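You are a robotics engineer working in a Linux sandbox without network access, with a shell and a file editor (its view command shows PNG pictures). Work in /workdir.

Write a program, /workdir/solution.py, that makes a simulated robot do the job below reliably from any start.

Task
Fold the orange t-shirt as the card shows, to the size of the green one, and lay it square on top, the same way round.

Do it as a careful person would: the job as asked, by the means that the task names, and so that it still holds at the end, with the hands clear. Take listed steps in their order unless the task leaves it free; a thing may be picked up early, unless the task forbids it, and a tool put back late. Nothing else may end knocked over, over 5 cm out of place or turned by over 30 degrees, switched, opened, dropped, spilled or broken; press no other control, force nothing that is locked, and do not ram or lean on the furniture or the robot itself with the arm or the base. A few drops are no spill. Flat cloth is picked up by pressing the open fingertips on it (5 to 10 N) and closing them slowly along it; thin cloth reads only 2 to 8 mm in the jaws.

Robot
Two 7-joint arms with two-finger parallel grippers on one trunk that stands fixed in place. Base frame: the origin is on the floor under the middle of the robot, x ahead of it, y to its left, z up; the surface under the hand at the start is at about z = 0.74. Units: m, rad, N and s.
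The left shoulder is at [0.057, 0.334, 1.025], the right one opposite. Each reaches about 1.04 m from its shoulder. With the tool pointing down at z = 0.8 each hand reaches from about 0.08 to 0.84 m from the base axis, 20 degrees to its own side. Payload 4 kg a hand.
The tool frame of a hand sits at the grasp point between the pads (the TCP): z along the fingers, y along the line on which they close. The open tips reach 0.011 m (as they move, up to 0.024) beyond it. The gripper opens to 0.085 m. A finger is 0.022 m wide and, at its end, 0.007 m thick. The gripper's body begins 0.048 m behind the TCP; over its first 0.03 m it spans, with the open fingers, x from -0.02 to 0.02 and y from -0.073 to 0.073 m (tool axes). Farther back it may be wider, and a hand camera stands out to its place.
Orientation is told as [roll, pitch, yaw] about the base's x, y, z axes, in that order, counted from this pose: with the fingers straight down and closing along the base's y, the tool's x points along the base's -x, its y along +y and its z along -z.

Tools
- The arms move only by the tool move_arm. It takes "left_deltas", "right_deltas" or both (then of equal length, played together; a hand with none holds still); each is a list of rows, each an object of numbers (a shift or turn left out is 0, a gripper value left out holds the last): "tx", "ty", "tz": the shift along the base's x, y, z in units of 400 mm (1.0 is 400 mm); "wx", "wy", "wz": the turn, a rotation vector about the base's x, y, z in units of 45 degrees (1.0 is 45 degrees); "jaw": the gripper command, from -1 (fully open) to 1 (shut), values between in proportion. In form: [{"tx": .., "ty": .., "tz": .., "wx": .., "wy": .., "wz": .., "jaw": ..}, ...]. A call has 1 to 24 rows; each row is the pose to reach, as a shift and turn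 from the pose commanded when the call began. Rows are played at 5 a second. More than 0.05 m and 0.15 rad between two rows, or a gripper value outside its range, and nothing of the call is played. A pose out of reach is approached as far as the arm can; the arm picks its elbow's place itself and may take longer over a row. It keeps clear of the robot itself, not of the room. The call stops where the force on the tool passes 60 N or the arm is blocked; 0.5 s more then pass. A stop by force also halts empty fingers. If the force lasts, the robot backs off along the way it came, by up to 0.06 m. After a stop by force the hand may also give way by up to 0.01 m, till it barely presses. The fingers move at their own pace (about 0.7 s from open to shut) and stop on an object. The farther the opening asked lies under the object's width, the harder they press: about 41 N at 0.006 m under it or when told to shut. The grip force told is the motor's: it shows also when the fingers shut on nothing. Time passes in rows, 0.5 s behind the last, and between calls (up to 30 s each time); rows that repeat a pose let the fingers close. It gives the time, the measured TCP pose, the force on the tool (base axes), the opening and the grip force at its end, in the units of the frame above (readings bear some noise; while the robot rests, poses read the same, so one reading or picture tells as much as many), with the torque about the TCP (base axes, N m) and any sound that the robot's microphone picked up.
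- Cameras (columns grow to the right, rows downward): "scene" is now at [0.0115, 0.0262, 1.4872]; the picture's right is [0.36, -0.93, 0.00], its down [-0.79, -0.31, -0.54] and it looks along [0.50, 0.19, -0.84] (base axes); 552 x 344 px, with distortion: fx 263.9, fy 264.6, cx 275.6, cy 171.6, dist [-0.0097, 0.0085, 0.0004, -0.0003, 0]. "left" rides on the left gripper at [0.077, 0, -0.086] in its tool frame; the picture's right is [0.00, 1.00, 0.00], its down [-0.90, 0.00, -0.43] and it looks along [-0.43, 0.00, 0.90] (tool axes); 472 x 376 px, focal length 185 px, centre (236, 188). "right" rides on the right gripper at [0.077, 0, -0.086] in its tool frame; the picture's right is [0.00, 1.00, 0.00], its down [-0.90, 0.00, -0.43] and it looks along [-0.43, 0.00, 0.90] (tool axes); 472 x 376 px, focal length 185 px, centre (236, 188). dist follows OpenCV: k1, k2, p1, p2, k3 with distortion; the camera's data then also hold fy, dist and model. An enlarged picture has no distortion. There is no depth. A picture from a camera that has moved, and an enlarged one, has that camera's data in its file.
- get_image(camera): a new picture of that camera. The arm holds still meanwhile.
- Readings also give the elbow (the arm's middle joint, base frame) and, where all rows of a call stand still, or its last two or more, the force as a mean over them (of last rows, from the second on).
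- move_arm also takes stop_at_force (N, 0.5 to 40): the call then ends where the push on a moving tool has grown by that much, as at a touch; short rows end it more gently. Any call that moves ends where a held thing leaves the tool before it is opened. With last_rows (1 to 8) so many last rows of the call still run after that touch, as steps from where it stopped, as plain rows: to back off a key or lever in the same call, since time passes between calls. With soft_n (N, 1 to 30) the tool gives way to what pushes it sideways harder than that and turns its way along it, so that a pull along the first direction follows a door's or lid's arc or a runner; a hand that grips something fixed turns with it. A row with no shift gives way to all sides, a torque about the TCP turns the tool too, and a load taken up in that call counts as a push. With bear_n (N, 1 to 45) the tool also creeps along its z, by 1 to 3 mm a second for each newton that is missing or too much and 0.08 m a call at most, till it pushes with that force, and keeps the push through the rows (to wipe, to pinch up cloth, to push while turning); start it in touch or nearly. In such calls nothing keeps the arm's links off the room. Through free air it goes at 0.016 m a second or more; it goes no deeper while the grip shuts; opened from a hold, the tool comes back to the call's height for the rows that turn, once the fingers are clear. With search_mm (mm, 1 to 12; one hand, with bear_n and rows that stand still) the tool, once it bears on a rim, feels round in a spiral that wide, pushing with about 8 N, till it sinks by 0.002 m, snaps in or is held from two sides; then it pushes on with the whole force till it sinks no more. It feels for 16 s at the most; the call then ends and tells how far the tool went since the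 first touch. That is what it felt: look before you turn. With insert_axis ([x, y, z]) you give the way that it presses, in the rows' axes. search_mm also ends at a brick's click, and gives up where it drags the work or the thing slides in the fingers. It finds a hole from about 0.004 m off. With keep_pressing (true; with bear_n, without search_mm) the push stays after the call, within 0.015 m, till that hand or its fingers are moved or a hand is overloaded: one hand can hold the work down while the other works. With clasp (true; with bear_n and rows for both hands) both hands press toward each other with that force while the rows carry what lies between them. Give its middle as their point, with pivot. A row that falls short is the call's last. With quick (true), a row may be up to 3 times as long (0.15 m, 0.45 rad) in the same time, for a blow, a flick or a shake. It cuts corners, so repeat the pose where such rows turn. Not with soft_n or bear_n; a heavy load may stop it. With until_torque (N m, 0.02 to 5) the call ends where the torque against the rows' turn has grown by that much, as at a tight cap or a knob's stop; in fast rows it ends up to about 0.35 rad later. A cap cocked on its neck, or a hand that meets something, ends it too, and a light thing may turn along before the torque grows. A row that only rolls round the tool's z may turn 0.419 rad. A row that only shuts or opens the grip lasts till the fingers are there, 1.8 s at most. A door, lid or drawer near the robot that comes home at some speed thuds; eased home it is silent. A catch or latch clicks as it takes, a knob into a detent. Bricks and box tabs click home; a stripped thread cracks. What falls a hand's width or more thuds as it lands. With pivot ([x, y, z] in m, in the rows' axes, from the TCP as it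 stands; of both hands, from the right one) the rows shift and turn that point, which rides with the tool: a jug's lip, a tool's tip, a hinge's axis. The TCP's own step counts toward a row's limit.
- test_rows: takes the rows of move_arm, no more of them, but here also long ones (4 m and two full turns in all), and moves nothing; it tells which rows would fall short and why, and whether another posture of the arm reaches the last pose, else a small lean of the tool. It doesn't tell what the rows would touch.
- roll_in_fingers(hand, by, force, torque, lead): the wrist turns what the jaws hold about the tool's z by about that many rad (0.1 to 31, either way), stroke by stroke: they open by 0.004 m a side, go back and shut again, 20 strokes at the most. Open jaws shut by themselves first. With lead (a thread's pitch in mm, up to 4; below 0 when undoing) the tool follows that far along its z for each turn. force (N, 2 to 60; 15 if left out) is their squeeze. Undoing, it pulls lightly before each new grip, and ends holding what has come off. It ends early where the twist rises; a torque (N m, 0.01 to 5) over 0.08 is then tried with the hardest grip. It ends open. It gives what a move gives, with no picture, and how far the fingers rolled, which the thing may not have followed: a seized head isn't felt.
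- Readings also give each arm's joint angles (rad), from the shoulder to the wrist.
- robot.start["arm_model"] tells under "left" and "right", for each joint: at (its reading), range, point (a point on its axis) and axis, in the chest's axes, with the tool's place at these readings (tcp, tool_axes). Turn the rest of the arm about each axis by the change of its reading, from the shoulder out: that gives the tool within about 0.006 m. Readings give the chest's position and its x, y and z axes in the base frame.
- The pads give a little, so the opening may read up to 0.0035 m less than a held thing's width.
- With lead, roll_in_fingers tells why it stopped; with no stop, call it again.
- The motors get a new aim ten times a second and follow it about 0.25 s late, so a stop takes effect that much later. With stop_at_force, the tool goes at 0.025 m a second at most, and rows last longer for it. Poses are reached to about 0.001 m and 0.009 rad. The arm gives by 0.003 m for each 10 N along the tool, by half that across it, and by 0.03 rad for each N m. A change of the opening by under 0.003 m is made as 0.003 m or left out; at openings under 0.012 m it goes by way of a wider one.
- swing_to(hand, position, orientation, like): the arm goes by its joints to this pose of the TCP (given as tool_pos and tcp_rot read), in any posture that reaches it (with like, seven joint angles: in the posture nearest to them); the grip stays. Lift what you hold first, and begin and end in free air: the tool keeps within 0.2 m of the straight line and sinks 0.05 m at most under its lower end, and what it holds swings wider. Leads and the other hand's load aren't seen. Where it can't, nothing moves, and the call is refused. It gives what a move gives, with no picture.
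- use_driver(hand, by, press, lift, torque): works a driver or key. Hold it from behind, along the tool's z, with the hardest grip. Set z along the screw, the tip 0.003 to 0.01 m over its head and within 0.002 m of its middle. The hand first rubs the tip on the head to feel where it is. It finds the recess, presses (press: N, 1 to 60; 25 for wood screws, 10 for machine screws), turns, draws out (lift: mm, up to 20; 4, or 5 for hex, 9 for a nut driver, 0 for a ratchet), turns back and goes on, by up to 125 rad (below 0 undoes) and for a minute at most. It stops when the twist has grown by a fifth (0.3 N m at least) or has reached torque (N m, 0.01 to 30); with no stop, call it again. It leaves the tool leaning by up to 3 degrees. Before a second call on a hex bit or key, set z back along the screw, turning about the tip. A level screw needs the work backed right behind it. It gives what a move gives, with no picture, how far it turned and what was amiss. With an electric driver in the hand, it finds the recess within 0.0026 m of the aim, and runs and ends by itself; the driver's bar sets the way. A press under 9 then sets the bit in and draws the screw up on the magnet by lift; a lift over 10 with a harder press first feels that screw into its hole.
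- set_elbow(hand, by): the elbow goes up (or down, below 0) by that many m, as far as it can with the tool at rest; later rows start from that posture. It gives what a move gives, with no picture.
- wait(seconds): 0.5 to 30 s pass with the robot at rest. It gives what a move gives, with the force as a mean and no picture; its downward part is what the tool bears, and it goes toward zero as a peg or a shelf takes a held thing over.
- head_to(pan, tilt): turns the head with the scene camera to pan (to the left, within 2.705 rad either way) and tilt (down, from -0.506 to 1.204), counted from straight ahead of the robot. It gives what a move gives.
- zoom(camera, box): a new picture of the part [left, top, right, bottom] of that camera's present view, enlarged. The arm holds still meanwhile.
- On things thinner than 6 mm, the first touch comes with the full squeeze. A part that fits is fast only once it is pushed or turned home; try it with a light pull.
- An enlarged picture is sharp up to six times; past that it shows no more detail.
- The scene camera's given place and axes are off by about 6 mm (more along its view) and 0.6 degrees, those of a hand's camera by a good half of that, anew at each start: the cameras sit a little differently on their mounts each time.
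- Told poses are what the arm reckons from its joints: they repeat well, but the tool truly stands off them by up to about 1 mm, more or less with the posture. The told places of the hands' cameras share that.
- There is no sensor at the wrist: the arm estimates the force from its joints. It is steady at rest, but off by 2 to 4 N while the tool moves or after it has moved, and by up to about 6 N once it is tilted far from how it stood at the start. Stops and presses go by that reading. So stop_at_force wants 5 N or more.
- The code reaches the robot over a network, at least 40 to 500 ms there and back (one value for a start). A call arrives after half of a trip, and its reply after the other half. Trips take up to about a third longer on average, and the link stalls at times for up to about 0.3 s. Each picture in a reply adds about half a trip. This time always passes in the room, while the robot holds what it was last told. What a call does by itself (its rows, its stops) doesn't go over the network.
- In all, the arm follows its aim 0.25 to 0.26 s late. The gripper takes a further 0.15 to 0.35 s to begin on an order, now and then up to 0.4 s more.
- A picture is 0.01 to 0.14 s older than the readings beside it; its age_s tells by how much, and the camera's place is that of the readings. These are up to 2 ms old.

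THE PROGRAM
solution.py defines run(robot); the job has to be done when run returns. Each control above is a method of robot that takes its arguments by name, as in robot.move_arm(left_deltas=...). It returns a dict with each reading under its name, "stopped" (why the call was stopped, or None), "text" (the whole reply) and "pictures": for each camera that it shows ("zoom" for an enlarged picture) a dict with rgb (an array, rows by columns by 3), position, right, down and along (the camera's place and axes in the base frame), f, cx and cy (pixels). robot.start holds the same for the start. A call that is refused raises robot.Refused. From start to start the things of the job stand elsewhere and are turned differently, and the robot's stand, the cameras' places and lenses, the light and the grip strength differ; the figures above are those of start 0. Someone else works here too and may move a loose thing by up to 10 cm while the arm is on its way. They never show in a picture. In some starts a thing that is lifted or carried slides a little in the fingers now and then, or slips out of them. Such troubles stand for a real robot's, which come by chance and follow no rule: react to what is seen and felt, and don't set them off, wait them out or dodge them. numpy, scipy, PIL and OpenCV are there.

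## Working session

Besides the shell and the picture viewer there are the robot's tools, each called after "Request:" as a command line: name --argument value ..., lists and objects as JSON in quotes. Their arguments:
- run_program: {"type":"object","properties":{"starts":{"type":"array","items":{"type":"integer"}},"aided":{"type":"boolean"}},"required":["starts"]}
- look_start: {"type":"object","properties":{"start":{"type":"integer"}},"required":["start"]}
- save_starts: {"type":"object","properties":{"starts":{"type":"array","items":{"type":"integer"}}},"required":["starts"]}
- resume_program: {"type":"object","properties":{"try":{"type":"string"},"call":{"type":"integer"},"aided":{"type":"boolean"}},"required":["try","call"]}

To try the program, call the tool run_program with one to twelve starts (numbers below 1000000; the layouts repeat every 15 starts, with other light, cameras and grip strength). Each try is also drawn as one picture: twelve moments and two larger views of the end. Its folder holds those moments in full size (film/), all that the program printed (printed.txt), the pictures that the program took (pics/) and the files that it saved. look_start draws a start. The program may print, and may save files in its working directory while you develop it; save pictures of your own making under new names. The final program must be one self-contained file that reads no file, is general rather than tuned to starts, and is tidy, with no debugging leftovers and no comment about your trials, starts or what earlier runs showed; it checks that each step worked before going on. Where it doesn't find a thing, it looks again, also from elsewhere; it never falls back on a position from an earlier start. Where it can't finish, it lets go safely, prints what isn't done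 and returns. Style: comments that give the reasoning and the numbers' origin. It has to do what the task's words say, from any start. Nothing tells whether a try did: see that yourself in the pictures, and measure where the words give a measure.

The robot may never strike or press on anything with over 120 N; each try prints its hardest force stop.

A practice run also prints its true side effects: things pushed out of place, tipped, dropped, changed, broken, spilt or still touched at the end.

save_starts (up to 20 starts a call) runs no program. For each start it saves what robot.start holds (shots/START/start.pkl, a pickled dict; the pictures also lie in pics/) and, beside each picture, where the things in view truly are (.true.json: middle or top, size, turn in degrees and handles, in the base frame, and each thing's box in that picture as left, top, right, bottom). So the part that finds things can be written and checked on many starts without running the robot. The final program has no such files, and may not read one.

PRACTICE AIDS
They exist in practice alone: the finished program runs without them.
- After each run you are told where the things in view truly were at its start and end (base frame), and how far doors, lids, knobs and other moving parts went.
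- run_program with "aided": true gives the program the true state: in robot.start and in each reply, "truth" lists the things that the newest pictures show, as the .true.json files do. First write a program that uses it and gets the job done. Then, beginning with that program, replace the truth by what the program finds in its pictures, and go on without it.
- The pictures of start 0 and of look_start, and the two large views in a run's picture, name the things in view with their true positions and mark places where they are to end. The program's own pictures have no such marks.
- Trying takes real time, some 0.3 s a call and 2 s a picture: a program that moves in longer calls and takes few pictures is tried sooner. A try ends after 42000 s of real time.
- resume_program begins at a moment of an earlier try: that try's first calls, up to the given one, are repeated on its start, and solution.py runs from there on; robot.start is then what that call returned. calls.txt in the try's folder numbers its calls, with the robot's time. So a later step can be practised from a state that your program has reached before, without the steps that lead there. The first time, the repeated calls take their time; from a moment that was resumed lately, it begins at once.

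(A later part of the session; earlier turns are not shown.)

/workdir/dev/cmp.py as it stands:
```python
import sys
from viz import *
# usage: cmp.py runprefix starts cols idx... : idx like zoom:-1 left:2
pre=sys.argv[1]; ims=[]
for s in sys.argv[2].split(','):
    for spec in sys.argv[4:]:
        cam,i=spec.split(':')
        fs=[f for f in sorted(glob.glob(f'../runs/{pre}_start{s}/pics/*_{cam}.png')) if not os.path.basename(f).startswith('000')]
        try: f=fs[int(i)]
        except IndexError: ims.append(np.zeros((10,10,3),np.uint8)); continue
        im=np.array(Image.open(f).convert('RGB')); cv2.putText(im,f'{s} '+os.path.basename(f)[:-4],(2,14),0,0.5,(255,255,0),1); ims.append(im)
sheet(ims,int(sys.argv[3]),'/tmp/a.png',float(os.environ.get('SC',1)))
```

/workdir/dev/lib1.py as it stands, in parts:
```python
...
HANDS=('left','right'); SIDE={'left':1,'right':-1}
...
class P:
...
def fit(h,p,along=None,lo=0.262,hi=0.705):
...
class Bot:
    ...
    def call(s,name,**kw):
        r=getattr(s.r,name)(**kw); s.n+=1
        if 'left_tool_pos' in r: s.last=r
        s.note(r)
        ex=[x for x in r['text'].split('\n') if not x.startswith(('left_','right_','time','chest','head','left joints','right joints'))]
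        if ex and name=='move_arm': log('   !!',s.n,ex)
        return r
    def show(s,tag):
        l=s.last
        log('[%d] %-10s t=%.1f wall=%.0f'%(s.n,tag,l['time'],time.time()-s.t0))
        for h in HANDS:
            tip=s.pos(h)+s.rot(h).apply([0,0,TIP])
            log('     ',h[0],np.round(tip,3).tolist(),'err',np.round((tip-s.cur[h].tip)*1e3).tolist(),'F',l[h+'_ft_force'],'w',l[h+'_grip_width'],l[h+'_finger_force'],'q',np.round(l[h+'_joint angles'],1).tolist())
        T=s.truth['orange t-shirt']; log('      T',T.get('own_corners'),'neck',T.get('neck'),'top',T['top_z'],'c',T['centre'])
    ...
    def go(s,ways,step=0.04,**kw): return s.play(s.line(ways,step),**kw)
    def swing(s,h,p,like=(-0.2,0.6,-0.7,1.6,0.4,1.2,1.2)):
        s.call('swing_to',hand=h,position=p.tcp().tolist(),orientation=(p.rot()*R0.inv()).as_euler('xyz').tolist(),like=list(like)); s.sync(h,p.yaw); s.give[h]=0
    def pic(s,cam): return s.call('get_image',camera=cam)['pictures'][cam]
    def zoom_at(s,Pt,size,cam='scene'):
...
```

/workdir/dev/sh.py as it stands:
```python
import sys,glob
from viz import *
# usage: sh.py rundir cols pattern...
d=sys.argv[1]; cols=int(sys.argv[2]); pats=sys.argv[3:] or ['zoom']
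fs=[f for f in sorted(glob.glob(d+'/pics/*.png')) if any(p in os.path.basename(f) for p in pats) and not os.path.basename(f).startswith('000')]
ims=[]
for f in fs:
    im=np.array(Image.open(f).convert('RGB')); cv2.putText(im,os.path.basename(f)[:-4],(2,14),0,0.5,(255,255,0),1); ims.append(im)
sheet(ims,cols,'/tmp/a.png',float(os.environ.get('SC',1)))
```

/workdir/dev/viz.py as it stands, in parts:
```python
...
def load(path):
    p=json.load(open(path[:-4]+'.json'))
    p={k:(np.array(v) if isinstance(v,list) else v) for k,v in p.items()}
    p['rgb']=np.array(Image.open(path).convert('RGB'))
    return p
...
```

View /tmp/a1.png

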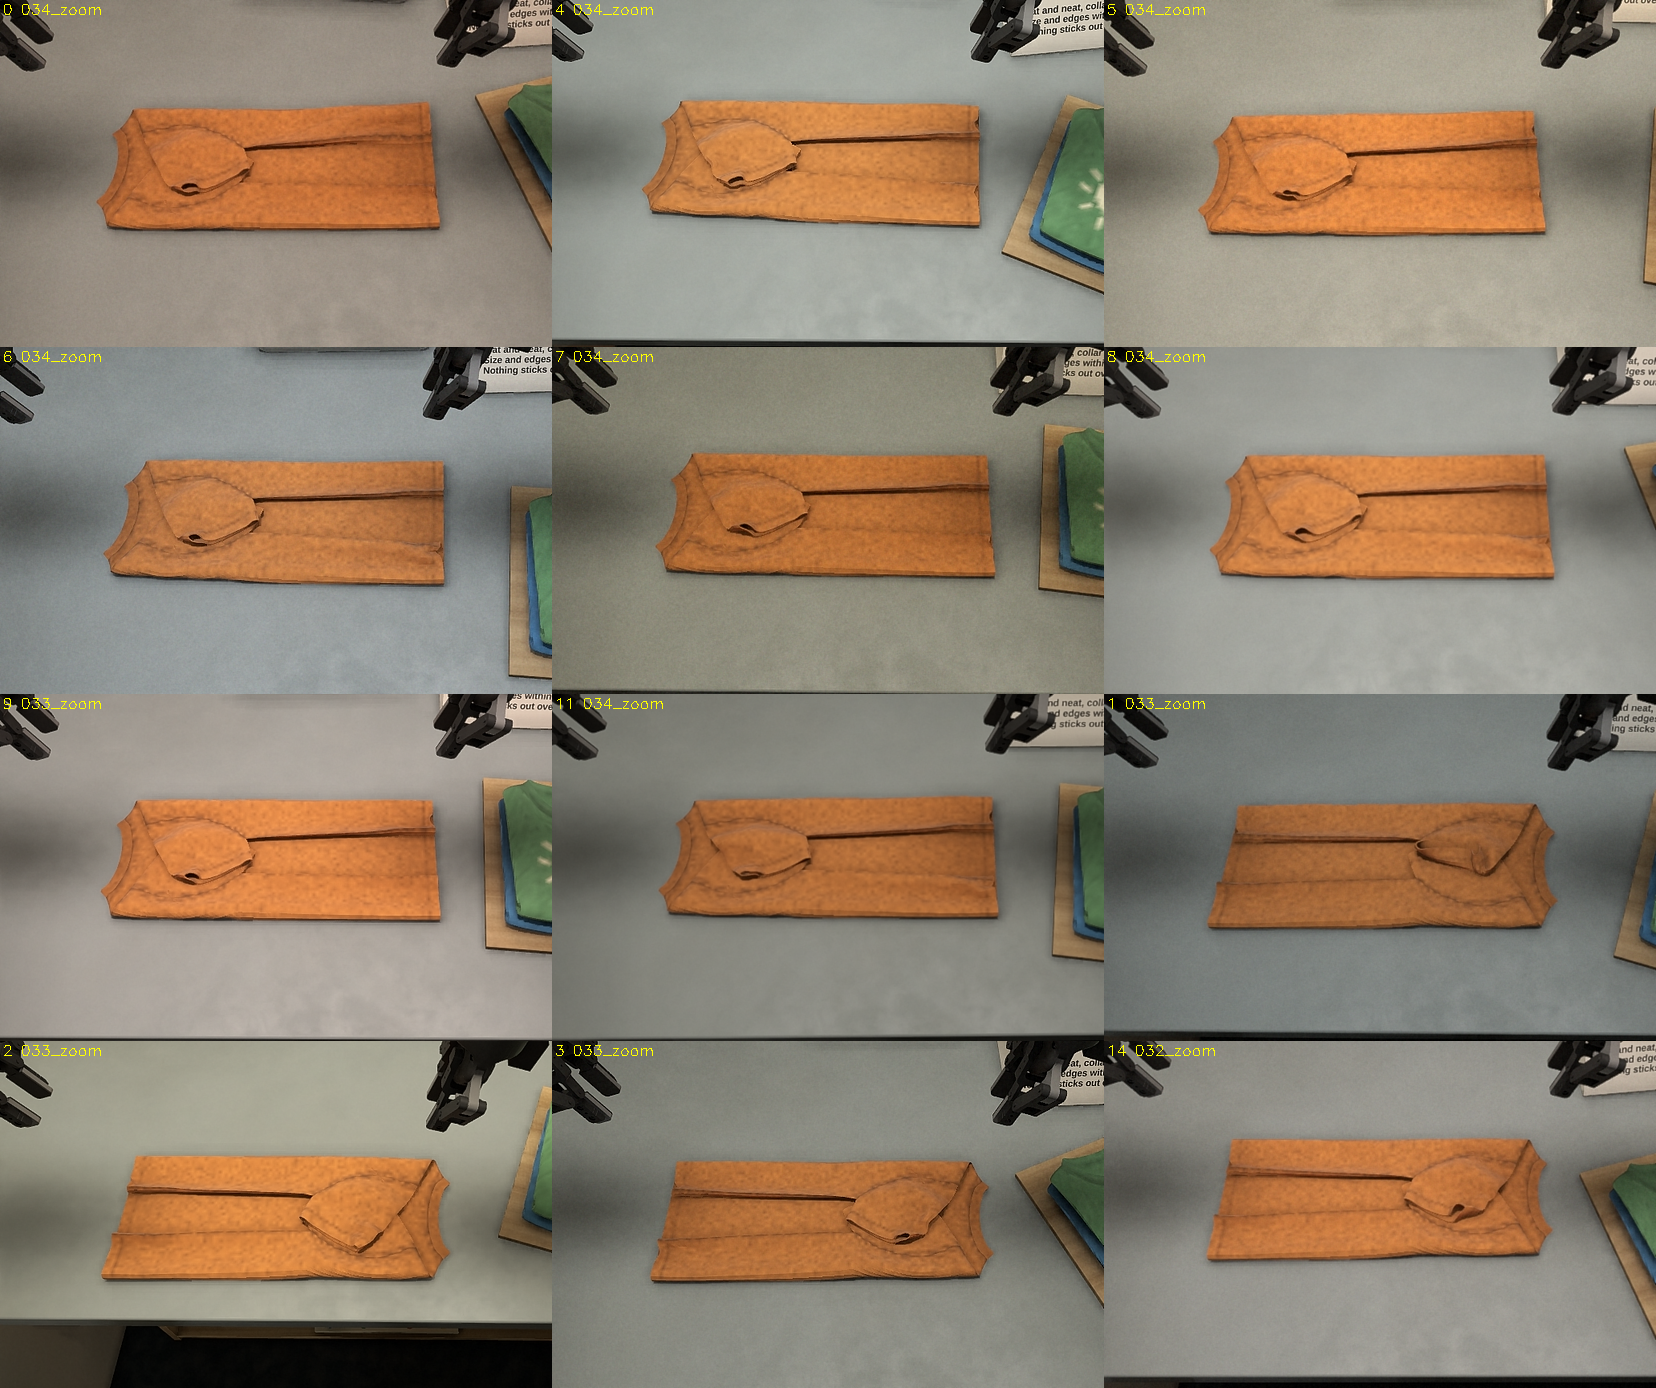

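```bash
cd /workdir/dev; python3 cmp.py 007 0,6,8,9 4 zoom:5 zoom:6 left:-1 right:-2; cp /tmp/a.png /tmp/a1.png; ls ../runs/007_start0/film
```

```text
00_0s.png
01_11s.png
02_19s.png
03_32s.png
04_46s.png
05_59s.png
06_65s.png
07_77s.png
08_89s.png
09_103s.png
10_116s.png
11_126s.png
```

View /tmp/a1.png

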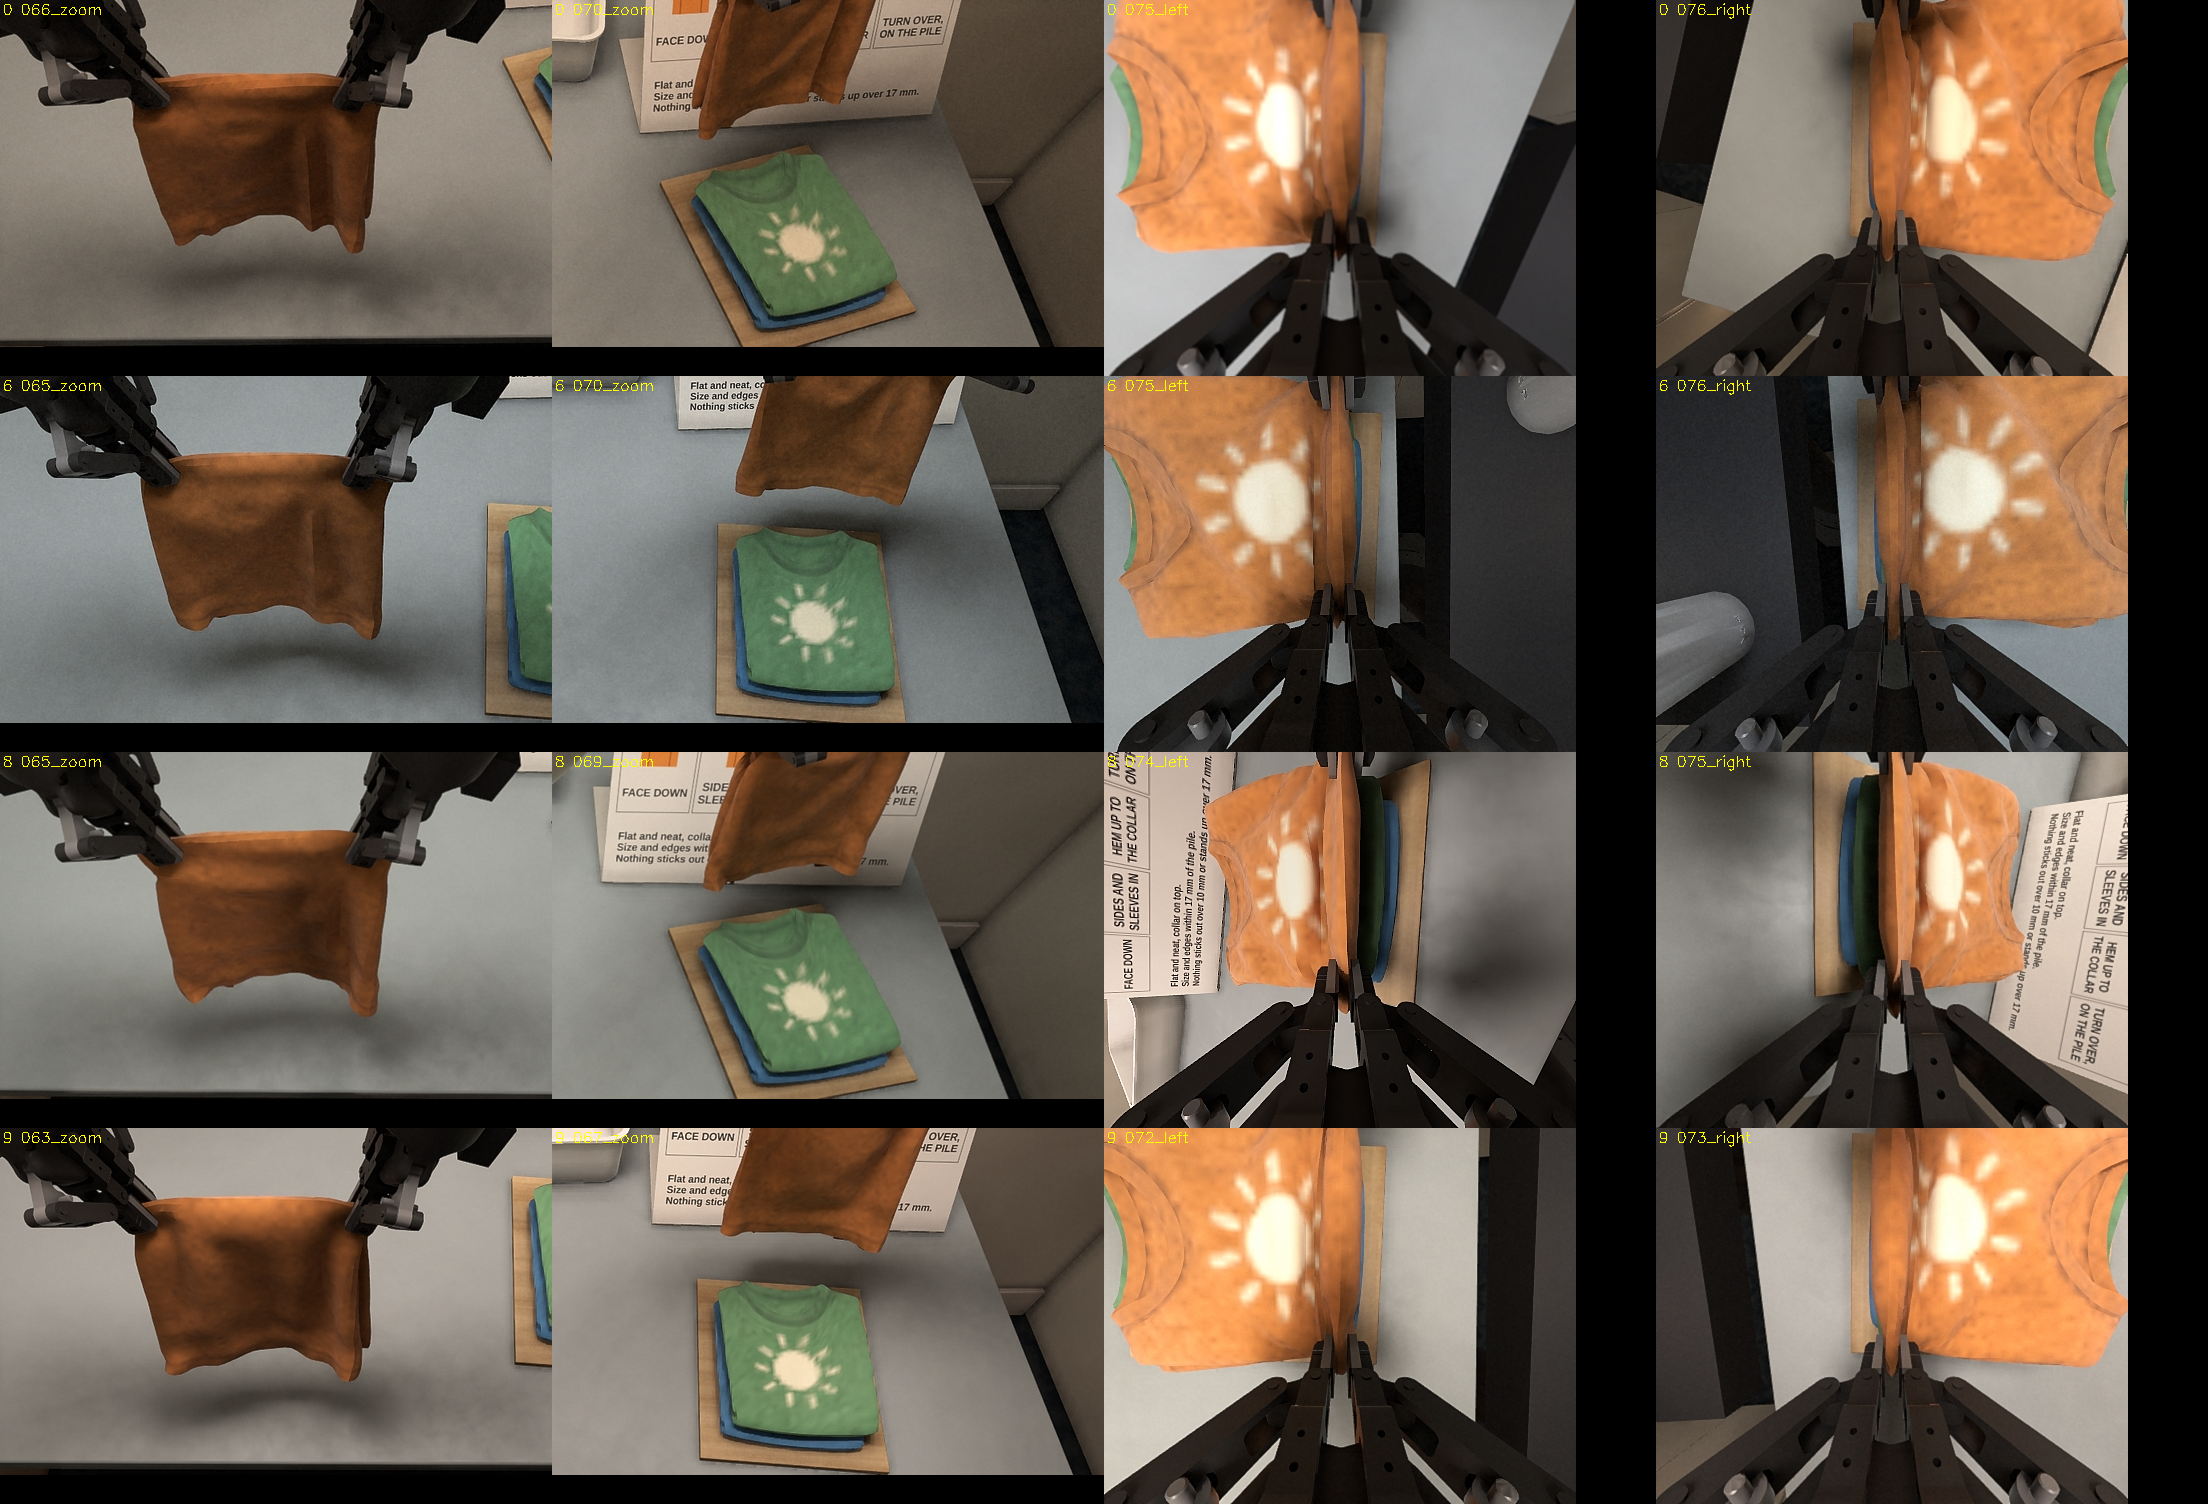

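```bash
cd /workdir/dev; python3 - <<'E'
import pickle,numpy as np,json
for s in list(range(15))+[15,30,45,60]:
    st=pickle.load(open(f'../shots/{s}/start.pkl','rb'))
    print(s,st['left_tool_pos'],np.round(st['left_tcp_rot'],1),st['right_tool_pos'],np.round(st['right_tcp_rot'],1),np.round(st['left_joint angles'],1),np.round(st['right_joint angles'],1),st['head pan, tilt'],st['pictures']['scene']['f'],st['pictures']['left']['f'],st['chest position'])
print(st.keys()); print({k:(v if k!='rgb' else v.shape) for k,v in st['pictures']['scene'].items()}); print({k:(v if k!='rgb' else v.shape) for k,v in st['pictures']['left'].items()})
print(st['arm_model']['left']['range'],st['arm_model']['right']['range'])
E
cat ../runs/007_start0/pics/009_zoom.json
```

```text
0 [0.4643, 0.2828, 1.0713] [-0. -0.  0.] [0.5316, -0.1132, 1.0009] [ 0.  0. -0.] [-0.7  0.5 -1.2  1.5  0.4  1.5  2.6] [ 0.1  0.6 -0.6  1.3  0.4  1.4  2.4] [0.37, 1.005] 263.9 184.7 [0.0, 0.0, 1.0247]
1 [0.4497, 0.3055, 1.067] [ 0. -0.  0.] [0.375, -0.0307, 1.0773] [ 0.  0. -0.] [-0.8  0.6 -1.4  1.5  0.5  1.5  2.5] [ 0.7  0.3 -0.1  1.4  0.   1.4  2.4] [0.264, 1.011] 262.3 184.7 [-0.0, -0.0001, 1.0251]
2 [0.447, 0.4044, 1.043] [ 0. -0.  0.] [0.4572, -0.0507, 1.0087] [ 0. -0.  0.] [ 0.6  0.3  1.1  1.6 -0.3  1.4 -2.6] [ 0.4  0.5 -0.3  1.4  0.1  1.3  2.4] [0.553, 1.031] 288.6 184.7 [0.0001, 0.0001, 1.0248]
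3 [0.4515, 0.3025, 1.0691] [0. 0. 0.] [0.4549, -0.0632, 0.9957] [ 0. -0.  0.] [-0.8  0.5 -1.4  1.5  0.5  1.5  2.5] [ 0.3  0.5 -0.4  1.4  0.2  1.3  2.4] [0.195, 1.012] 266.3 184.7 [0.0, -0.0, 1.0247]
4 [0.485, 0.3974, 1.0524] [0. 0. 0.] [0.4573, -0.048, 1.0027] [ 0.  0. -0.] [ 0.5  0.4  1.1  1.5 -0.4  1.4 -2.6] [ 0.5  0.5 -0.2  1.4  0.1  1.3  2.4] [0.456, 1.054] 209.6 184.7 [0.0003, 0.0001, 1.0248]
5 [0.5265, 0.3402, 1.0001] [0. 0. 0.] [0.4489, -0.1006, 1.0662] [ 0.  0. -0.] [-0.7  0.7 -1.1  1.5  0.6  1.4  2.6] [ 0.2  0.4 -0.4  1.4  0.2  1.4  2.5] [0.204, 1.004] 216.1 184.7 [0.0001, -0.0001, 1.0249]
6 [0.5416, 0.5219, 0.9911] [ 0.  0. -0.] [0.3754, -0.0246, 1.0027] [ 0.  0. -0.] [ 0.   0.6  0.7  1.3 -0.4  1.4 -2.4] [ 0.7  0.4 -0.   1.6  0.   1.2  2.4] [0.548, 0.984] 263.6 184.7 [-0.0001, -0.0001, 1.0245]
7 [0.4722, 0.3638, 1.0394] [-0.  0. -0.] [0.5256, -0.1364, 1.0267] [0. 0. 0.] [ 0.8  0.5  1.3  1.6 -0.5  1.4 -2.6] [ 0.   0.6 -0.7  1.3  0.4  1.4  2.5] [0.257, 1.007] 229.7 184.7 [-0.0001, -0.0001, 1.0248]
8 [0.4734, 0.2655, 1.0455] [-0.  0. -0.] [0.53, -0.119, 1.016] [0. 0. 0.] [-0.6  0.5 -1.1  1.5  0.4  1.4  2.6] [ 0.1  0.6 -0.7  1.2  0.4  1.4  2.4] [0.267, 1.005] 222.2 184.7 [-0.0001, 0.0, 1.0245]
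9 [0.5119, 0.319, 0.9875] [ 0. -0.  0.] [0.443, -0.1223, 1.0498] [0. 0. 0.] [-0.6  0.6 -1.1  1.5  0.6  1.3  2.6] [ 0.   0.4 -0.7  1.5  0.2  1.4  2.4] [0.164, 1.011] 276.2 184.7 [-0.0001, 0.0, 1.0247]
10 [0.4259, 0.3382, 1.08] [ 0. -0.  0.] [0.3742, -0.037, 1.0664] [0. 0. 0.] [-1.   0.6 -1.6  1.6  0.6  1.6  2.5] [ 0.7  0.3 -0.1  1.4  0.   1.4  2.4] [0.518, 0.993] 285.7 184.7 [0.0002, 0.0, 1.0248]
11 [0.4701, 0.4667, 1.0548] [0. 0. 0.] [0.3749, -0.0304, 1.0377] [ 0.  0. -0.] [ 0.1  0.3  0.6  1.5 -0.2  1.4 -2.6] [ 0.7  0.3 -0.1  1.5  0.   1.3  2.4] [0.293, 1.002] 262.8 184.7 [0.0001, -0.0, 1.025]
12 [0.4755, 0.2627, 1.0567] [ 0.  0. -0.] [0.5225, -0.1485, 1.0152] [0. 0. 0.] [-0.5  0.4 -1.   1.5  0.4  1.4  2.6] [-0.   0.6 -0.7  1.3  0.4  1.4  2.5] [0.405, 0.953] 274.0 184.7 [0.0, 0.0002, 1.025]
13 [0.4905, 0.391, 1.0541] [ 0. -0. -0.] [0.449, -0.1, 1.0811] [0. 0. 0.] [ 0.6  0.5  1.2  1.5 -0.4  1.5 -2.6] [ 0.3  0.4 -0.4  1.3  0.2  1.5  2.5] [0.557, 0.998] 249.9 184.7 [-0.0001, -0.0001, 1.025]
14 [0.4663, 0.2777, 1.0288] [ 0.  0. -0.] [0.3727, -0.0524, 1.0554] [ 0.  0. -0.] [-0.6  0.5 -1.2  1.6  0.5  1.4  2.5] [ 0.6  0.3 -0.1  1.5  0.   1.4  2.4] [0.248, 1.016] 290.4 184.7 [0.0001, -0.0, 1.0249]
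15 [0.4493, 0.3061, 1.0452] [ 0. -0.  0.] [0.5212, -0.1533, 1.0069] [-0.  0. -0.] [-0.8  0.5 -1.4  1.6  0.5  1.4  2.5] [-0.   0.6 -0.6  1.4  0.3  1.3  2.5] [0.244, 1.018] 257.4 184.7 [-0.0001, 0.0, 1.0247]
30 [0.5415, 0.3412, 0.9866] [ 0.  0. -0.] [0.5302, -0.1201, 0.9805] [ 0.  0. -0.] [ 0.6  0.6  1.1  1.5 -0.6  1.4 -2.6] [ 0.1  0.6 -0.6  1.3  0.3  1.3  2.5] [0.18, 1.016] 209.2 184.7 [0.0, -0.0, 1.0247]
45 [0.4501, 0.3042, 1.047] [0. 0. 0.] [0.5286, -0.1286, 1.0307] [-0. -0. -0.] [-0.4  0.3 -0.6  1.6  0.1  1.3  2.9] [ 0.1  0.6 -0.6  1.2  0.3  1.4  2.5] [0.258, 1.019] 206.8 184.7 [-0.0002, -0.0001, 1.0249]
60 [0.5059, 0.3069, 1.0046] [0. 0. 0.] [0.4519, -0.0841, 1.054] [0. 0. 0.] [-0.6  0.6 -1.2  1.5  0.6  1.4  2.6] [ 0.3  0.4 -0.4  1.4  0.2  1.4  2.4] [0.482, 0.995] 289.7 184.7 [0.0, 0.0, 1.0248]
dict_keys(['stopped', 'text', 'time', 'left_tool_pos', 'left_tcp_rot', 'left_ft_force', 'left_ft_torque', 'left_grip_width', 'left_finger_force', 'left_joint angles', 'left_elbow', 'right_tool_pos', 'right_tcp_rot', 'right_ft_force', 'right_ft_torque', 'right_grip_width', 'right_finger_force', 'right_joint angles', 'right_elbow', 'chest position', 'chest axes', 'head pan, tilt', 'pictures', 'arm_model'])
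{'position': array([0.0088, 0.034 , 1.4881]), 'right': array([ 0.4635, -0.8861,  0.    ]), 'down': array([-0.7431, -0.3888, -0.5446]), 'along': array([ 0.4826,  0.2524, -0.8387]), 'f': 289.7, 'cx': 275.6, 'cy': 171.6, 'fy': 290.4, 'dist': array([-0.0097,  0.0085,  0.0004, -0.0003,  0.    ]), 'model': 'radial', 'age_s': 0.019, 'rgb': (344, 552, 3)}
{'position': array([0.429 , 0.3059, 1.0909]), 'right': array([2.e-04, 1.e+00, 0.e+00]), 'down': array([ 9.020e-01, -1.000e-04,  4.319e-01]), 'along': array([ 0.4319,  0.    , -0.902 ]), 'f': 184.7, 'cx': 236.0, 'cy': 188.0, 'age_s': 0.027, 'rgb': (376, 472, 3)}
[[-3.05433, 3.05433], [-2.19911, 2.19911], [-3.05433, 3.05433], [0.03491, 2.53073], [-3.05433, 3.05433], [-2.04204, 2.04204], [-3.05433, 3.05433]] [[-3.05433, 3.05433], [-2.19911, 2.19911], [-3.05433, 3.05433], [0.03491, 2.53073], [-3.05433, 3.05433], [-2.04204, 2.04204], [-3.05433, 3.05433]]
{"position": [0.0134, 0.0, 1.4841], "right": [0.0008, -1.0, 0.0], "down": [-0.8672, -0.0007, -0.498], "along": [0.498, 0.0004, -0.8672], "f": 583.6, "cx": 347.0, "cy": 224.5, "age_s": 0.122}
```

```bash
cd /workdir/dev; cat > e3.py <<'E'
import json
def run(robot):
    b=Bot(robot)
    b.call('head_to',pan=0.0,tilt=1.05); b.pic('scene')
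    T=b.truth['orange t-shirt']; mid=np.array(T['centre']); g=b.truth['folded green t-shirt']; C=np.array(g['centre'])
    like=(-0.2,0.6,-0.7,1.6,0.4,1.2,-2.0)
    for h in HANDS: b.swing(h,P([0.49,mid[1]+0.25*SIDE[h],1.03],270*SIDE[h],[0,10*SIDE[h]]),like=like)
    b.show('rev'); b.pic('left'); b.pic('right'); b.zoom_at(mid,0.85)
    b.go({h:P([0.49,mid[1]+0.25*SIDE[h],1.03],90*SIDE[h],[0,18*SIDE[h]]) for h in HANDS})
    b.show('home'); b.pic('left'); b.pic('right'); b.zoom_at(mid,0.85); b.pic('scene')
    b.zoom_at(C,0.45)
    b.go({'right':fit('right',P(C+[0,-0.12,0.2],-90,[0,-25]))}); b.show('pile'); b.pic('right'); b.zoom_at(C,0.45)
    json.dump(b.truth,open('truth.json','w'))
    if abs(g['yaw']+90)<7:
        b.go({'right':P(C+[0.0,0.2,0.12],-90,[0,20])}); b.show('side')
        b.go({'left':P([0.5,0.45,1.0],90),'right':P(C+[0.06,0.16,0.05],-90,[0,35])}); b.show('side'); b.pic('right')
        b.go({'right':[P(C+[0.0,0.0,0.15],-90),P(C+[0.06,0,0.1],-180,[10,0])]}); b.show('far'); b.pic('right')
E
cat lib1.py e3.py > ../solution.py
```

```text
(no output)
```

Request:
run_program --starts '[0,1,2,3,4,5,6,7,8,10,12,13]' --aided true

```text
start 0: the program ran to its end; ended at 46 s after 18 calls; force stops 0; side effects: none; picture: runs/008_start0/film.png
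truly, at the start (base frame, m): orange t-shirt middle [0.53, 0.116, 0.742], its own corners (two of the hem, then the upper outer ends) [[0.715, -0.101, 0.742], [0.383, -0.129, 0.742], [0.268, 0.209, 0.743], [0.771, 0.252, 0.743]], the middle of its top edge [0.512, 0.318, 0.742], 100% lying open; folded green t-shirt middle [0.492, -0.331, 0.78], turned -72.0 degrees; folded blue t-shirt middle [0.49, -0.325, 0.759], turned -75.0 degrees; pile board middle [0.489, -0.329, 0.744], turned -74.0 degrees; folding card middle [0.787, -0.369, 0.873], turned -86.0 degrees
truly, at the end (base frame, m): orange t-shirt middle [0.53, 0.116, 0.742], its own corners (two of the hem, then the upper outer ends) [[0.715, -0.101, 0.742], [0.383, -0.129, 0.742], [0.268, 0.209, 0.743], [0.771, 0.252, 0.743]], the middle of its top edge [0.512, 0.318, 0.742], 100% lying open; folded green t-shirt middle [0.492, -0.331, 0.78], turned -72.0 degrees; folded blue t-shirt middle [0.49, -0.325, 0.759], turned -75.0 degrees; pile board middle [0.489, -0.329, 0.744], turned -74.0 degrees; folding card middle [0.787, -0.369, 0.873], turned -86.0 degrees

start 1: the program ran to its end; ended at 46 s after 18 calls; force stops 0; side effects: none; picture: runs/008_start1/film.png
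truly, at the start (base frame, m): orange t-shirt middle [0.53, 0.153, 0.742], its own corners (two of the hem, then the upper outer ends) [[0.381, 0.397, 0.742], [0.713, 0.372, 0.742], [0.772, 0.02, 0.743], [0.269, 0.058, 0.743]], the middle of its top edge [0.514, -0.048, 0.742], 100% lying open; folded green t-shirt middle [0.415, -0.273, 0.78], turned -106.0 degrees; folded blue t-shirt middle [0.413, -0.269, 0.759], turned -109.0 degrees; pile board middle [0.413, -0.269, 0.744], turned -107.0 degrees
truly, at the end (base frame, m): orange t-shirt middle [0.53, 0.153, 0.742], its own corners (two of the hem, then the upper outer ends) [[0.381, 0.397, 0.742], [0.713, 0.372, 0.742], [0.772, 0.02, 0.743], [0.269, 0.058, 0.743]], the middle of its top edge [0.514, -0.048, 0.742], 100% lying open; folded green t-shirt middle [0.415, -0.273, 0.78], turned -106.0 degrees; folded blue t-shirt middle [0.413, -0.269, 0.759], turned -109.0 degrees; pile board middle [0.413, -0.269, 0.744], turned -107.0 degrees; folding card middle [0.743, -0.307, 0.873], turned -91.0 degrees

start 2: the program ran to its end; ended at 31 s after 18 calls; force stops 0; side effects: none; picture: runs/008_start2/film.png
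truly, at the start (base frame, m): orange t-shirt middle [0.58, 0.203, 0.742], its own corners (two of the hem, then the upper outer ends) [[0.408, 0.431, 0.742], [0.74, 0.44, 0.742], [0.836, 0.096, 0.743], [0.331, 0.082, 0.743]], the middle of its top edge [0.586, 0.001, 0.742], 100% lying open; folded green t-shirt middle [0.486, -0.223, 0.78], turned -106.0 degrees; folded blue t-shirt middle [0.484, -0.22, 0.759], turned -109.0 degrees; pile board middle [0.484, -0.22, 0.744], turned -107.0 degrees
truly, at the end (base frame, m): orange t-shirt middle [0.58, 0.203, 0.742], its own corners (two of the hem, then the upper outer ends) [[0.408, 0.431, 0.742], [0.74, 0.44, 0.742], [0.836, 0.096, 0.743], [0.331, 0.082, 0.743]], the middle of its top edge [0.586, 0.001, 0.742], 100% lying open; folded green t-shirt middle [0.486, -0.223, 0.78], turned -106.0 degrees; folded blue t-shirt middle [0.484, -0.22, 0.759], turned -109.0 degrees; pile board middle [0.484, -0.22, 0.744], turned -107.0 degrees; folding card middle [0.86, -0.255, 0.873], turned -94.0 degrees

start 3: the program ran to its end; ended at 39 s after 19 calls; force stops 0; side effects: none; picture: runs/008_start3/film.png
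truly, at the start (base frame, m): orange t-shirt middle [0.529, 0.103, 0.742], its own corners (two of the hem, then the upper outer ends) [[0.388, 0.351, 0.742], [0.719, 0.317, 0.742], [0.769, -0.037, 0.743], [0.267, 0.015, 0.743]], the middle of its top edge [0.509, -0.098, 0.742], 100% lying open; folded green t-shirt middle [0.474, -0.307, 0.78], turned -63.0 degrees; folded blue t-shirt middle [0.47, -0.308, 0.759], turned -66.0 degrees; pile board middle [0.47, -0.306, 0.744], turned -64.0 degrees
truly, at the end (base frame, m): orange t-shirt middle [0.529, 0.103, 0.742], its own corners (two of the hem, then the upper outer ends) [[0.388, 0.351, 0.742], [0.719, 0.317, 0.742], [0.769, -0.037, 0.743], [0.267, 0.015, 0.743]], the middle of its top edge [0.509, -0.098, 0.742], 100% lying open; folded green t-shirt middle [0.474, -0.307, 0.78], turned -63.0 degrees; folded blue t-shirt middle [0.47, -0.308, 0.759], turned -66.0 degrees; pile board middle [0.47, -0.306, 0.744], turned -64.0 degrees; folding card middle [0.777, -0.351, 0.873], turned -87.0 degrees

start 4: the program ran to its end; ended at 34 s after 18 calls; force stops 0; side effects: none; picture: runs/008_start4/film.png
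truly, at the start (base frame, m): orange t-shirt middle [0.53, 0.166, 0.742], its own corners (two of the hem, then the upper outer ends) [[0.712, -0.054, 0.742], [0.379, -0.077, 0.742], [0.27, 0.263, 0.743], [0.774, 0.298, 0.743]], the middle of its top edge [0.516, 0.368, 0.742], 100% lying open; folded green t-shirt middle [0.415, -0.25, 0.78], turned -112.0 degrees; folded blue t-shirt middle [0.414, -0.242, 0.759], turned -115.0 degrees; pile board middle [0.414, -0.246, 0.744], turned -113.0 degrees
truly, at the end (base frame, m): orange t-shirt middle [0.53, 0.166, 0.742], its own corners (two of the hem, then the upper outer ends) [[0.712, -0.054, 0.742], [0.379, -0.077, 0.742], [0.27, 0.263, 0.743], [0.774, 0.298, 0.743]], the middle of its top edge [0.516, 0.368, 0.742], 100% lying open; folded green t-shirt middle [0.415, -0.25, 0.78], turned -112.0 degrees; folded blue t-shirt middle [0.414, -0.242, 0.759], turned -115.0 degrees; pile board middle [0.414, -0.246, 0.744], turned -113.0 degrees; folding card middle [0.778, -0.317, 0.873], turned -82.0 degrees

start 5: the program ran to its end; ended at 46 s after 18 calls; force stops 0; side effects: none; picture: runs/008_start5/film.png
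truly, at the start (base frame, m): orange t-shirt middle [0.53, 0.116, 0.742], its own corners (two of the hem, then the upper outer ends) [[0.697, -0.115, 0.742], [0.364, -0.116, 0.742], [0.277, 0.23, 0.743], [0.782, 0.232, 0.743]], the middle of its top edge [0.529, 0.319, 0.742], 100% lying open; folded green t-shirt middle [0.417, -0.373, 0.78], turned -101.0 degrees; folded blue t-shirt middle [0.415, -0.373, 0.759], turned -104.0 degrees; pile board middle [0.414, -0.369, 0.744], turned -102.0 degrees
truly, at the end (base frame, m): orange t-shirt middle [0.53, 0.116, 0.742], its own corners (two of the hem, then the upper outer ends) [[0.697, -0.115, 0.742], [0.364, -0.116, 0.742], [0.277, 0.23, 0.743], [0.782, 0.232, 0.743]], the middle of its top edge [0.529, 0.319, 0.742], 100% lying open; folded green t-shirt middle [0.417, -0.373, 0.78], turned -101.0 degrees; folded blue t-shirt middle [0.415, -0.373, 0.759], turned -104.0 degrees; pile board middle [0.414, -0.369, 0.744], turned -102.0 degrees

start 6: the program ran to its end; ended at 41 s after 23 calls; force stops 0; side effects: none; picture: runs/008_start6/film.png
truly, at the start (base frame, m): orange t-shirt middle [0.529, 0.216, 0.742], its own corners (two of the hem, then the upper outer ends) [[0.717, 0.001, 0.742], [0.386, -0.03, 0.742], [0.267, 0.306, 0.743], [0.77, 0.354, 0.743]], the middle of its top edge [0.51, 0.418, 0.742], 100% lying open; folded green t-shirt middle [0.382, -0.214, 0.78], turned -93.0 degrees; folded blue t-shirt middle [0.38, -0.214, 0.759], turned -95.0 degrees; pile board middle [0.379, -0.211, 0.744], turned -94.0 degrees
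truly, at the end (base frame, m): orange t-shirt middle [0.529, 0.216, 0.742], its own corners (two of the hem, then the upper outer ends) [[0.717, 0.001, 0.742], [0.386, -0.03, 0.742], [0.267, 0.306, 0.743], [0.77, 0.354, 0.743]], the middle of its top edge [0.51, 0.418, 0.742], 100% lying open; folded green t-shirt middle [0.382, -0.214, 0.78], turned -93.0 degrees; folded blue t-shirt middle [0.38, -0.214, 0.759], turned -95.0 degrees; pile board middle [0.379, -0.211, 0.744], turned -94.0 degrees; folding card middle [0.798, -0.269, 0.873], turned -88.0 degrees

start 7: the program ran to its end; ended at 45 s after 23 calls; force stops 0; side effects: none; picture: runs/008_start7/film.png
truly, at the start (base frame, m): orange t-shirt middle [0.53, 0.116, 0.742], its own corners (two of the hem, then the upper outer ends) [[0.697, -0.116, 0.742], [0.364, -0.116, 0.742], [0.278, 0.231, 0.743], [0.782, 0.231, 0.743]], the middle of its top edge [0.53, 0.319, 0.742], 100% lying open; folded green t-shirt middle [0.478, -0.302, 0.78], turned -96.0 degrees; folded blue t-shirt middle [0.477, -0.304, 0.759], turned -99.0 degrees; pile board middle [0.476, -0.298, 0.744], turned -97.0 degrees; folding card middle [0.779, -0.354, 0.873], turned -91.0 degrees
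truly, at the end (base frame, m): orange t-shirt middle [0.53, 0.116, 0.742], its own corners (two of the hem, then the upper outer ends) [[0.697, -0.116, 0.742], [0.364, -0.116, 0.742], [0.278, 0.231, 0.743], [0.782, 0.231, 0.743]], the middle of its top edge [0.53, 0.319, 0.742], 100% lying open; folded green t-shirt middle [0.478, -0.302, 0.78], turned -96.0 degrees; folded blue t-shirt middle [0.477, -0.304, 0.759], turned -99.0 degrees; pile board middle [0.476, -0.298, 0.744], turned -97.0 degrees; folding card middle [0.779, -0.354, 0.873], turned -91.0 degrees

start 8: the program ran to its end; ended at 44 s after 18 calls; force stops 0; side effects: none; picture: runs/008_start8/film.png
truly, at the start (base frame, m): orange t-shirt middle [0.53, 0.116, 0.742], its own corners (two of the hem, then the upper outer ends) [[0.707, -0.108, 0.742], [0.374, -0.123, 0.742], [0.272, 0.219, 0.743], [0.777, 0.242, 0.743]], the middle of its top edge [0.52, 0.318, 0.742], 100% lying open; folded green t-shirt middle [0.473, -0.371, 0.78], turned -77.0 degrees; folded blue t-shirt middle [0.472, -0.362, 0.759], turned -80.0 degrees; pile board middle [0.469, -0.369, 0.744], turned -79.0 degrees; folding card middle [0.757, -0.362, 0.873], turned -91.0 degrees
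truly, at the end (base frame, m): orange t-shirt middle [0.53, 0.116, 0.742], its own corners (two of the hem, then the upper outer ends) [[0.707, -0.108, 0.742], [0.374, -0.123, 0.742], [0.272, 0.219, 0.743], [0.777, 0.242, 0.743]], the middle of its top edge [0.52, 0.318, 0.742], 100% lying open; folded green t-shirt middle [0.473, -0.371, 0.78], turned -77.0 degrees; folded blue t-shirt middle [0.472, -0.362, 0.759], turned -80.0 degrees; pile board middle [0.469, -0.369, 0.744], turned -79.0 degrees; folding card middle [0.757, -0.362, 0.873], turned -91.0 degrees

start 10: the program crashed; ended at 2 s after 2 calls; force stops 0; side effects: none; picture: runs/008_start10/film.png
truly, at the start (base frame, m): orange t-shirt middle [0.529, 0.103, 0.742], its own corners (two of the hem, then the upper outer ends) [[0.385, 0.35, 0.742], [0.716, 0.319, 0.742], [0.77, -0.034, 0.743], [0.268, 0.012, 0.743]], the middle of its top edge [0.511, -0.098, 0.742], 100% lying open
truly, at the end (base frame, m): orange t-shirt middle [0.529, 0.103, 0.742], its own corners (two of the hem, then the upper outer ends) [[0.385, 0.35, 0.742], [0.716, 0.319, 0.742], [0.77, -0.034, 0.743], [0.268, 0.012, 0.743]], the middle of its top edge [0.511, -0.098, 0.742], 100% lying open
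Traceback (most recent call last):
  File "solution.py", line 121, in run
    T=b.truth['orange t-shirt']; mid=np.array(T['centre']); g=b.truth['folded green t-shirt']; C=np.array(g['centre'])
                                                              ~~~~~~~^^^^^^^^^^^^^^^^^^^^^^^^
KeyError: 'folded green t-shirt'

start 12: the program ran to its end; ended at 39 s after 18 calls; force stops 0; side effects: none; picture: runs/008_start12/film.png
truly, at the start (base frame, m): orange t-shirt middle [0.53, 0.116, 0.742], its own corners (two of the hem, then the upper outer ends) [[0.711, -0.104, 0.742], [0.379, -0.126, 0.742], [0.27, 0.214, 0.743], [0.774, 0.247, 0.743]], the middle of its top edge [0.516, 0.318, 0.742], 100% lying open; folded green t-shirt middle [0.455, -0.347, 0.78], turned -82.0 degrees; folded blue t-shirt middle [0.455, -0.338, 0.759], turned -84.0 degrees; pile board middle [0.452, -0.344, 0.744], turned -83.0 degrees; folding card middle [0.777, -0.362, 0.873], turned -89.0 degrees
truly, at the end (base frame, m): orange t-shirt middle [0.53, 0.116, 0.742], its own corners (two of the hem, then the upper outer ends) [[0.711, -0.104, 0.742], [0.379, -0.126, 0.742], [0.27, 0.214, 0.743], [0.774, 0.247, 0.743]], the middle of its top edge [0.516, 0.318, 0.742], 100% lying open; folded green t-shirt middle [0.455, -0.347, 0.78], turned -82.0 degrees; folded blue t-shirt middle [0.455, -0.338, 0.759], turned -84.0 degrees; pile board middle [0.452, -0.344, 0.744], turned -83.0 degrees; folding card middle [0.777, -0.362, 0.873], turned -89.0 degrees

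start 13: the program ran to its end; ended at 35 s after 18 calls; force stops 0; side effects: none; picture: runs/008_start13/film.png
truly, at the start (base frame, m): orange t-shirt middle [0.53, 0.116, 0.742], its own corners (two of the hem, then the upper outer ends) [[0.697, -0.116, 0.742], [0.364, -0.116, 0.742], [0.278, 0.231, 0.743], [0.782, 0.231, 0.743]], the middle of its top edge [0.53, 0.319, 0.742], 100% lying open; folded green t-shirt middle [0.496, -0.359, 0.78], turned -103.0 degrees; folded blue t-shirt middle [0.495, -0.358, 0.759], turned -105.0 degrees; pile board middle [0.494, -0.355, 0.744], turned -104.0 degrees
truly, at the end (base frame, m): orange t-shirt middle [0.53, 0.116, 0.742], its own corners (two of the hem, then the upper outer ends) [[0.697, -0.116, 0.742], [0.364, -0.116, 0.742], [0.278, 0.231, 0.743], [0.782, 0.231, 0.743]], the middle of its top edge [0.53, 0.319, 0.742], 100% lying open; folded green t-shirt middle [0.496, -0.359, 0.78], turned -103.0 degrees; folded blue t-shirt middle [0.495, -0.358, 0.759], turned -105.0 degrees; pile board middle [0.494, -0.355, 0.744], turned -104.0 degrees; folding card middle [0.809, -0.366, 0.873], turned -98.0 degrees
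```

```bash
cd /workdir/dev; python3 sh.py ../runs/008_start7 4 left right zoom scene; cp /tmp/a.png /tmp/a1.png; grep -h '!!' ../runs/008*/log.txt | cut -c1-200; for s in 0 2 5; do grep -v " T " ../runs/008_start$s/log.txt | sed -E 's/err.* q / q /' | paste - - -; done
```

```text
[4] rev        t=29.4 wall=60	      l [0.49, 0.366, 1.03]  q [-0.7, 0.4, -0.7, 1.4, 0.1, 1.4, -1.6]	      r [0.49, -0.134, 1.03]  q [-0.2, 0.5, -0.8, 1.4, 0.2, 1.3, -2.2]
[10] home       t=38.7 wall=81	      l [0.49, 0.367, 1.03]  q [-1.0, 0.9, -1.6, 1.4, 0.6, 1.6, 1.1]	      r [0.49, -0.133, 1.03]  q [-0.5, 0.9, -1.7, 1.5, 0.8, 1.5, 0.5]
[16] pile       t=44.2 wall=97	      l [0.49, 0.367, 1.03]  q [-1.0, 0.9, -1.6, 1.4, 0.6, 1.6, 1.1]	      r [0.492, -0.453, 0.98]  q [-1.1, 1.2, -1.8, 1.4, 0.8, 1.7, 1.1]
[4] rev        t=21.1 wall=50	      l [0.49, 0.453, 1.03]  q [-0.8, 0.5, -0.7, 1.4, 0.1, 1.5, -1.4]	      r [0.49, -0.047, 1.03]  q [0.1, 0.5, -0.7, 1.3, 0.2, 1.3, -2.3]
[10] home       t=27.7 wall=67	      l [0.49, 0.452, 1.03]  q [-1.1, 0.9, -1.6, 1.3, 0.6, 1.7, 1.3]	      r [0.489, -0.047, 1.03]  q [-0.3, 0.8, -1.5, 1.4, 0.7, 1.4, 0.5]
[16] pile       t=30.8 wall=77	      l [0.49, 0.452, 1.03]  q [-1.1, 0.9, -1.6, 1.3, 0.6, 1.7, 1.3]	      r [0.486, -0.343, 0.98]  q [-1.1, 1.1, -1.7, 1.6, 0.7, 1.5, 1.0]
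[4] rev        t=29.5 wall=62	      l [0.49, 0.366, 1.03]  q [-0.7, 0.4, -0.7, 1.4, 0.1, 1.4, -1.6]	      r [0.49, -0.134, 1.03]  q [-0.2, 0.5, -0.8, 1.4, 0.2, 1.3, -2.1]
[10] home       t=38.5 wall=86	      l [0.49, 0.366, 1.03]  q [-1.0, 0.9, -1.6, 1.4, 0.6, 1.6, 1.1]	      r [0.49, -0.134, 1.029]  q [-0.5, 0.9, -1.7, 1.5, 0.8, 1.5, 0.5]
[16] pile       t=44.9 wall=103	      l [0.489, 0.367, 1.03]  q [-1.0, 0.9, -1.6, 1.4, 0.6, 1.6, 1.1]	      r [0.417, -0.492, 0.981]  q [-1.3, 1.2, -1.9, 1.5, 0.8, 1.8, 1.2]
```

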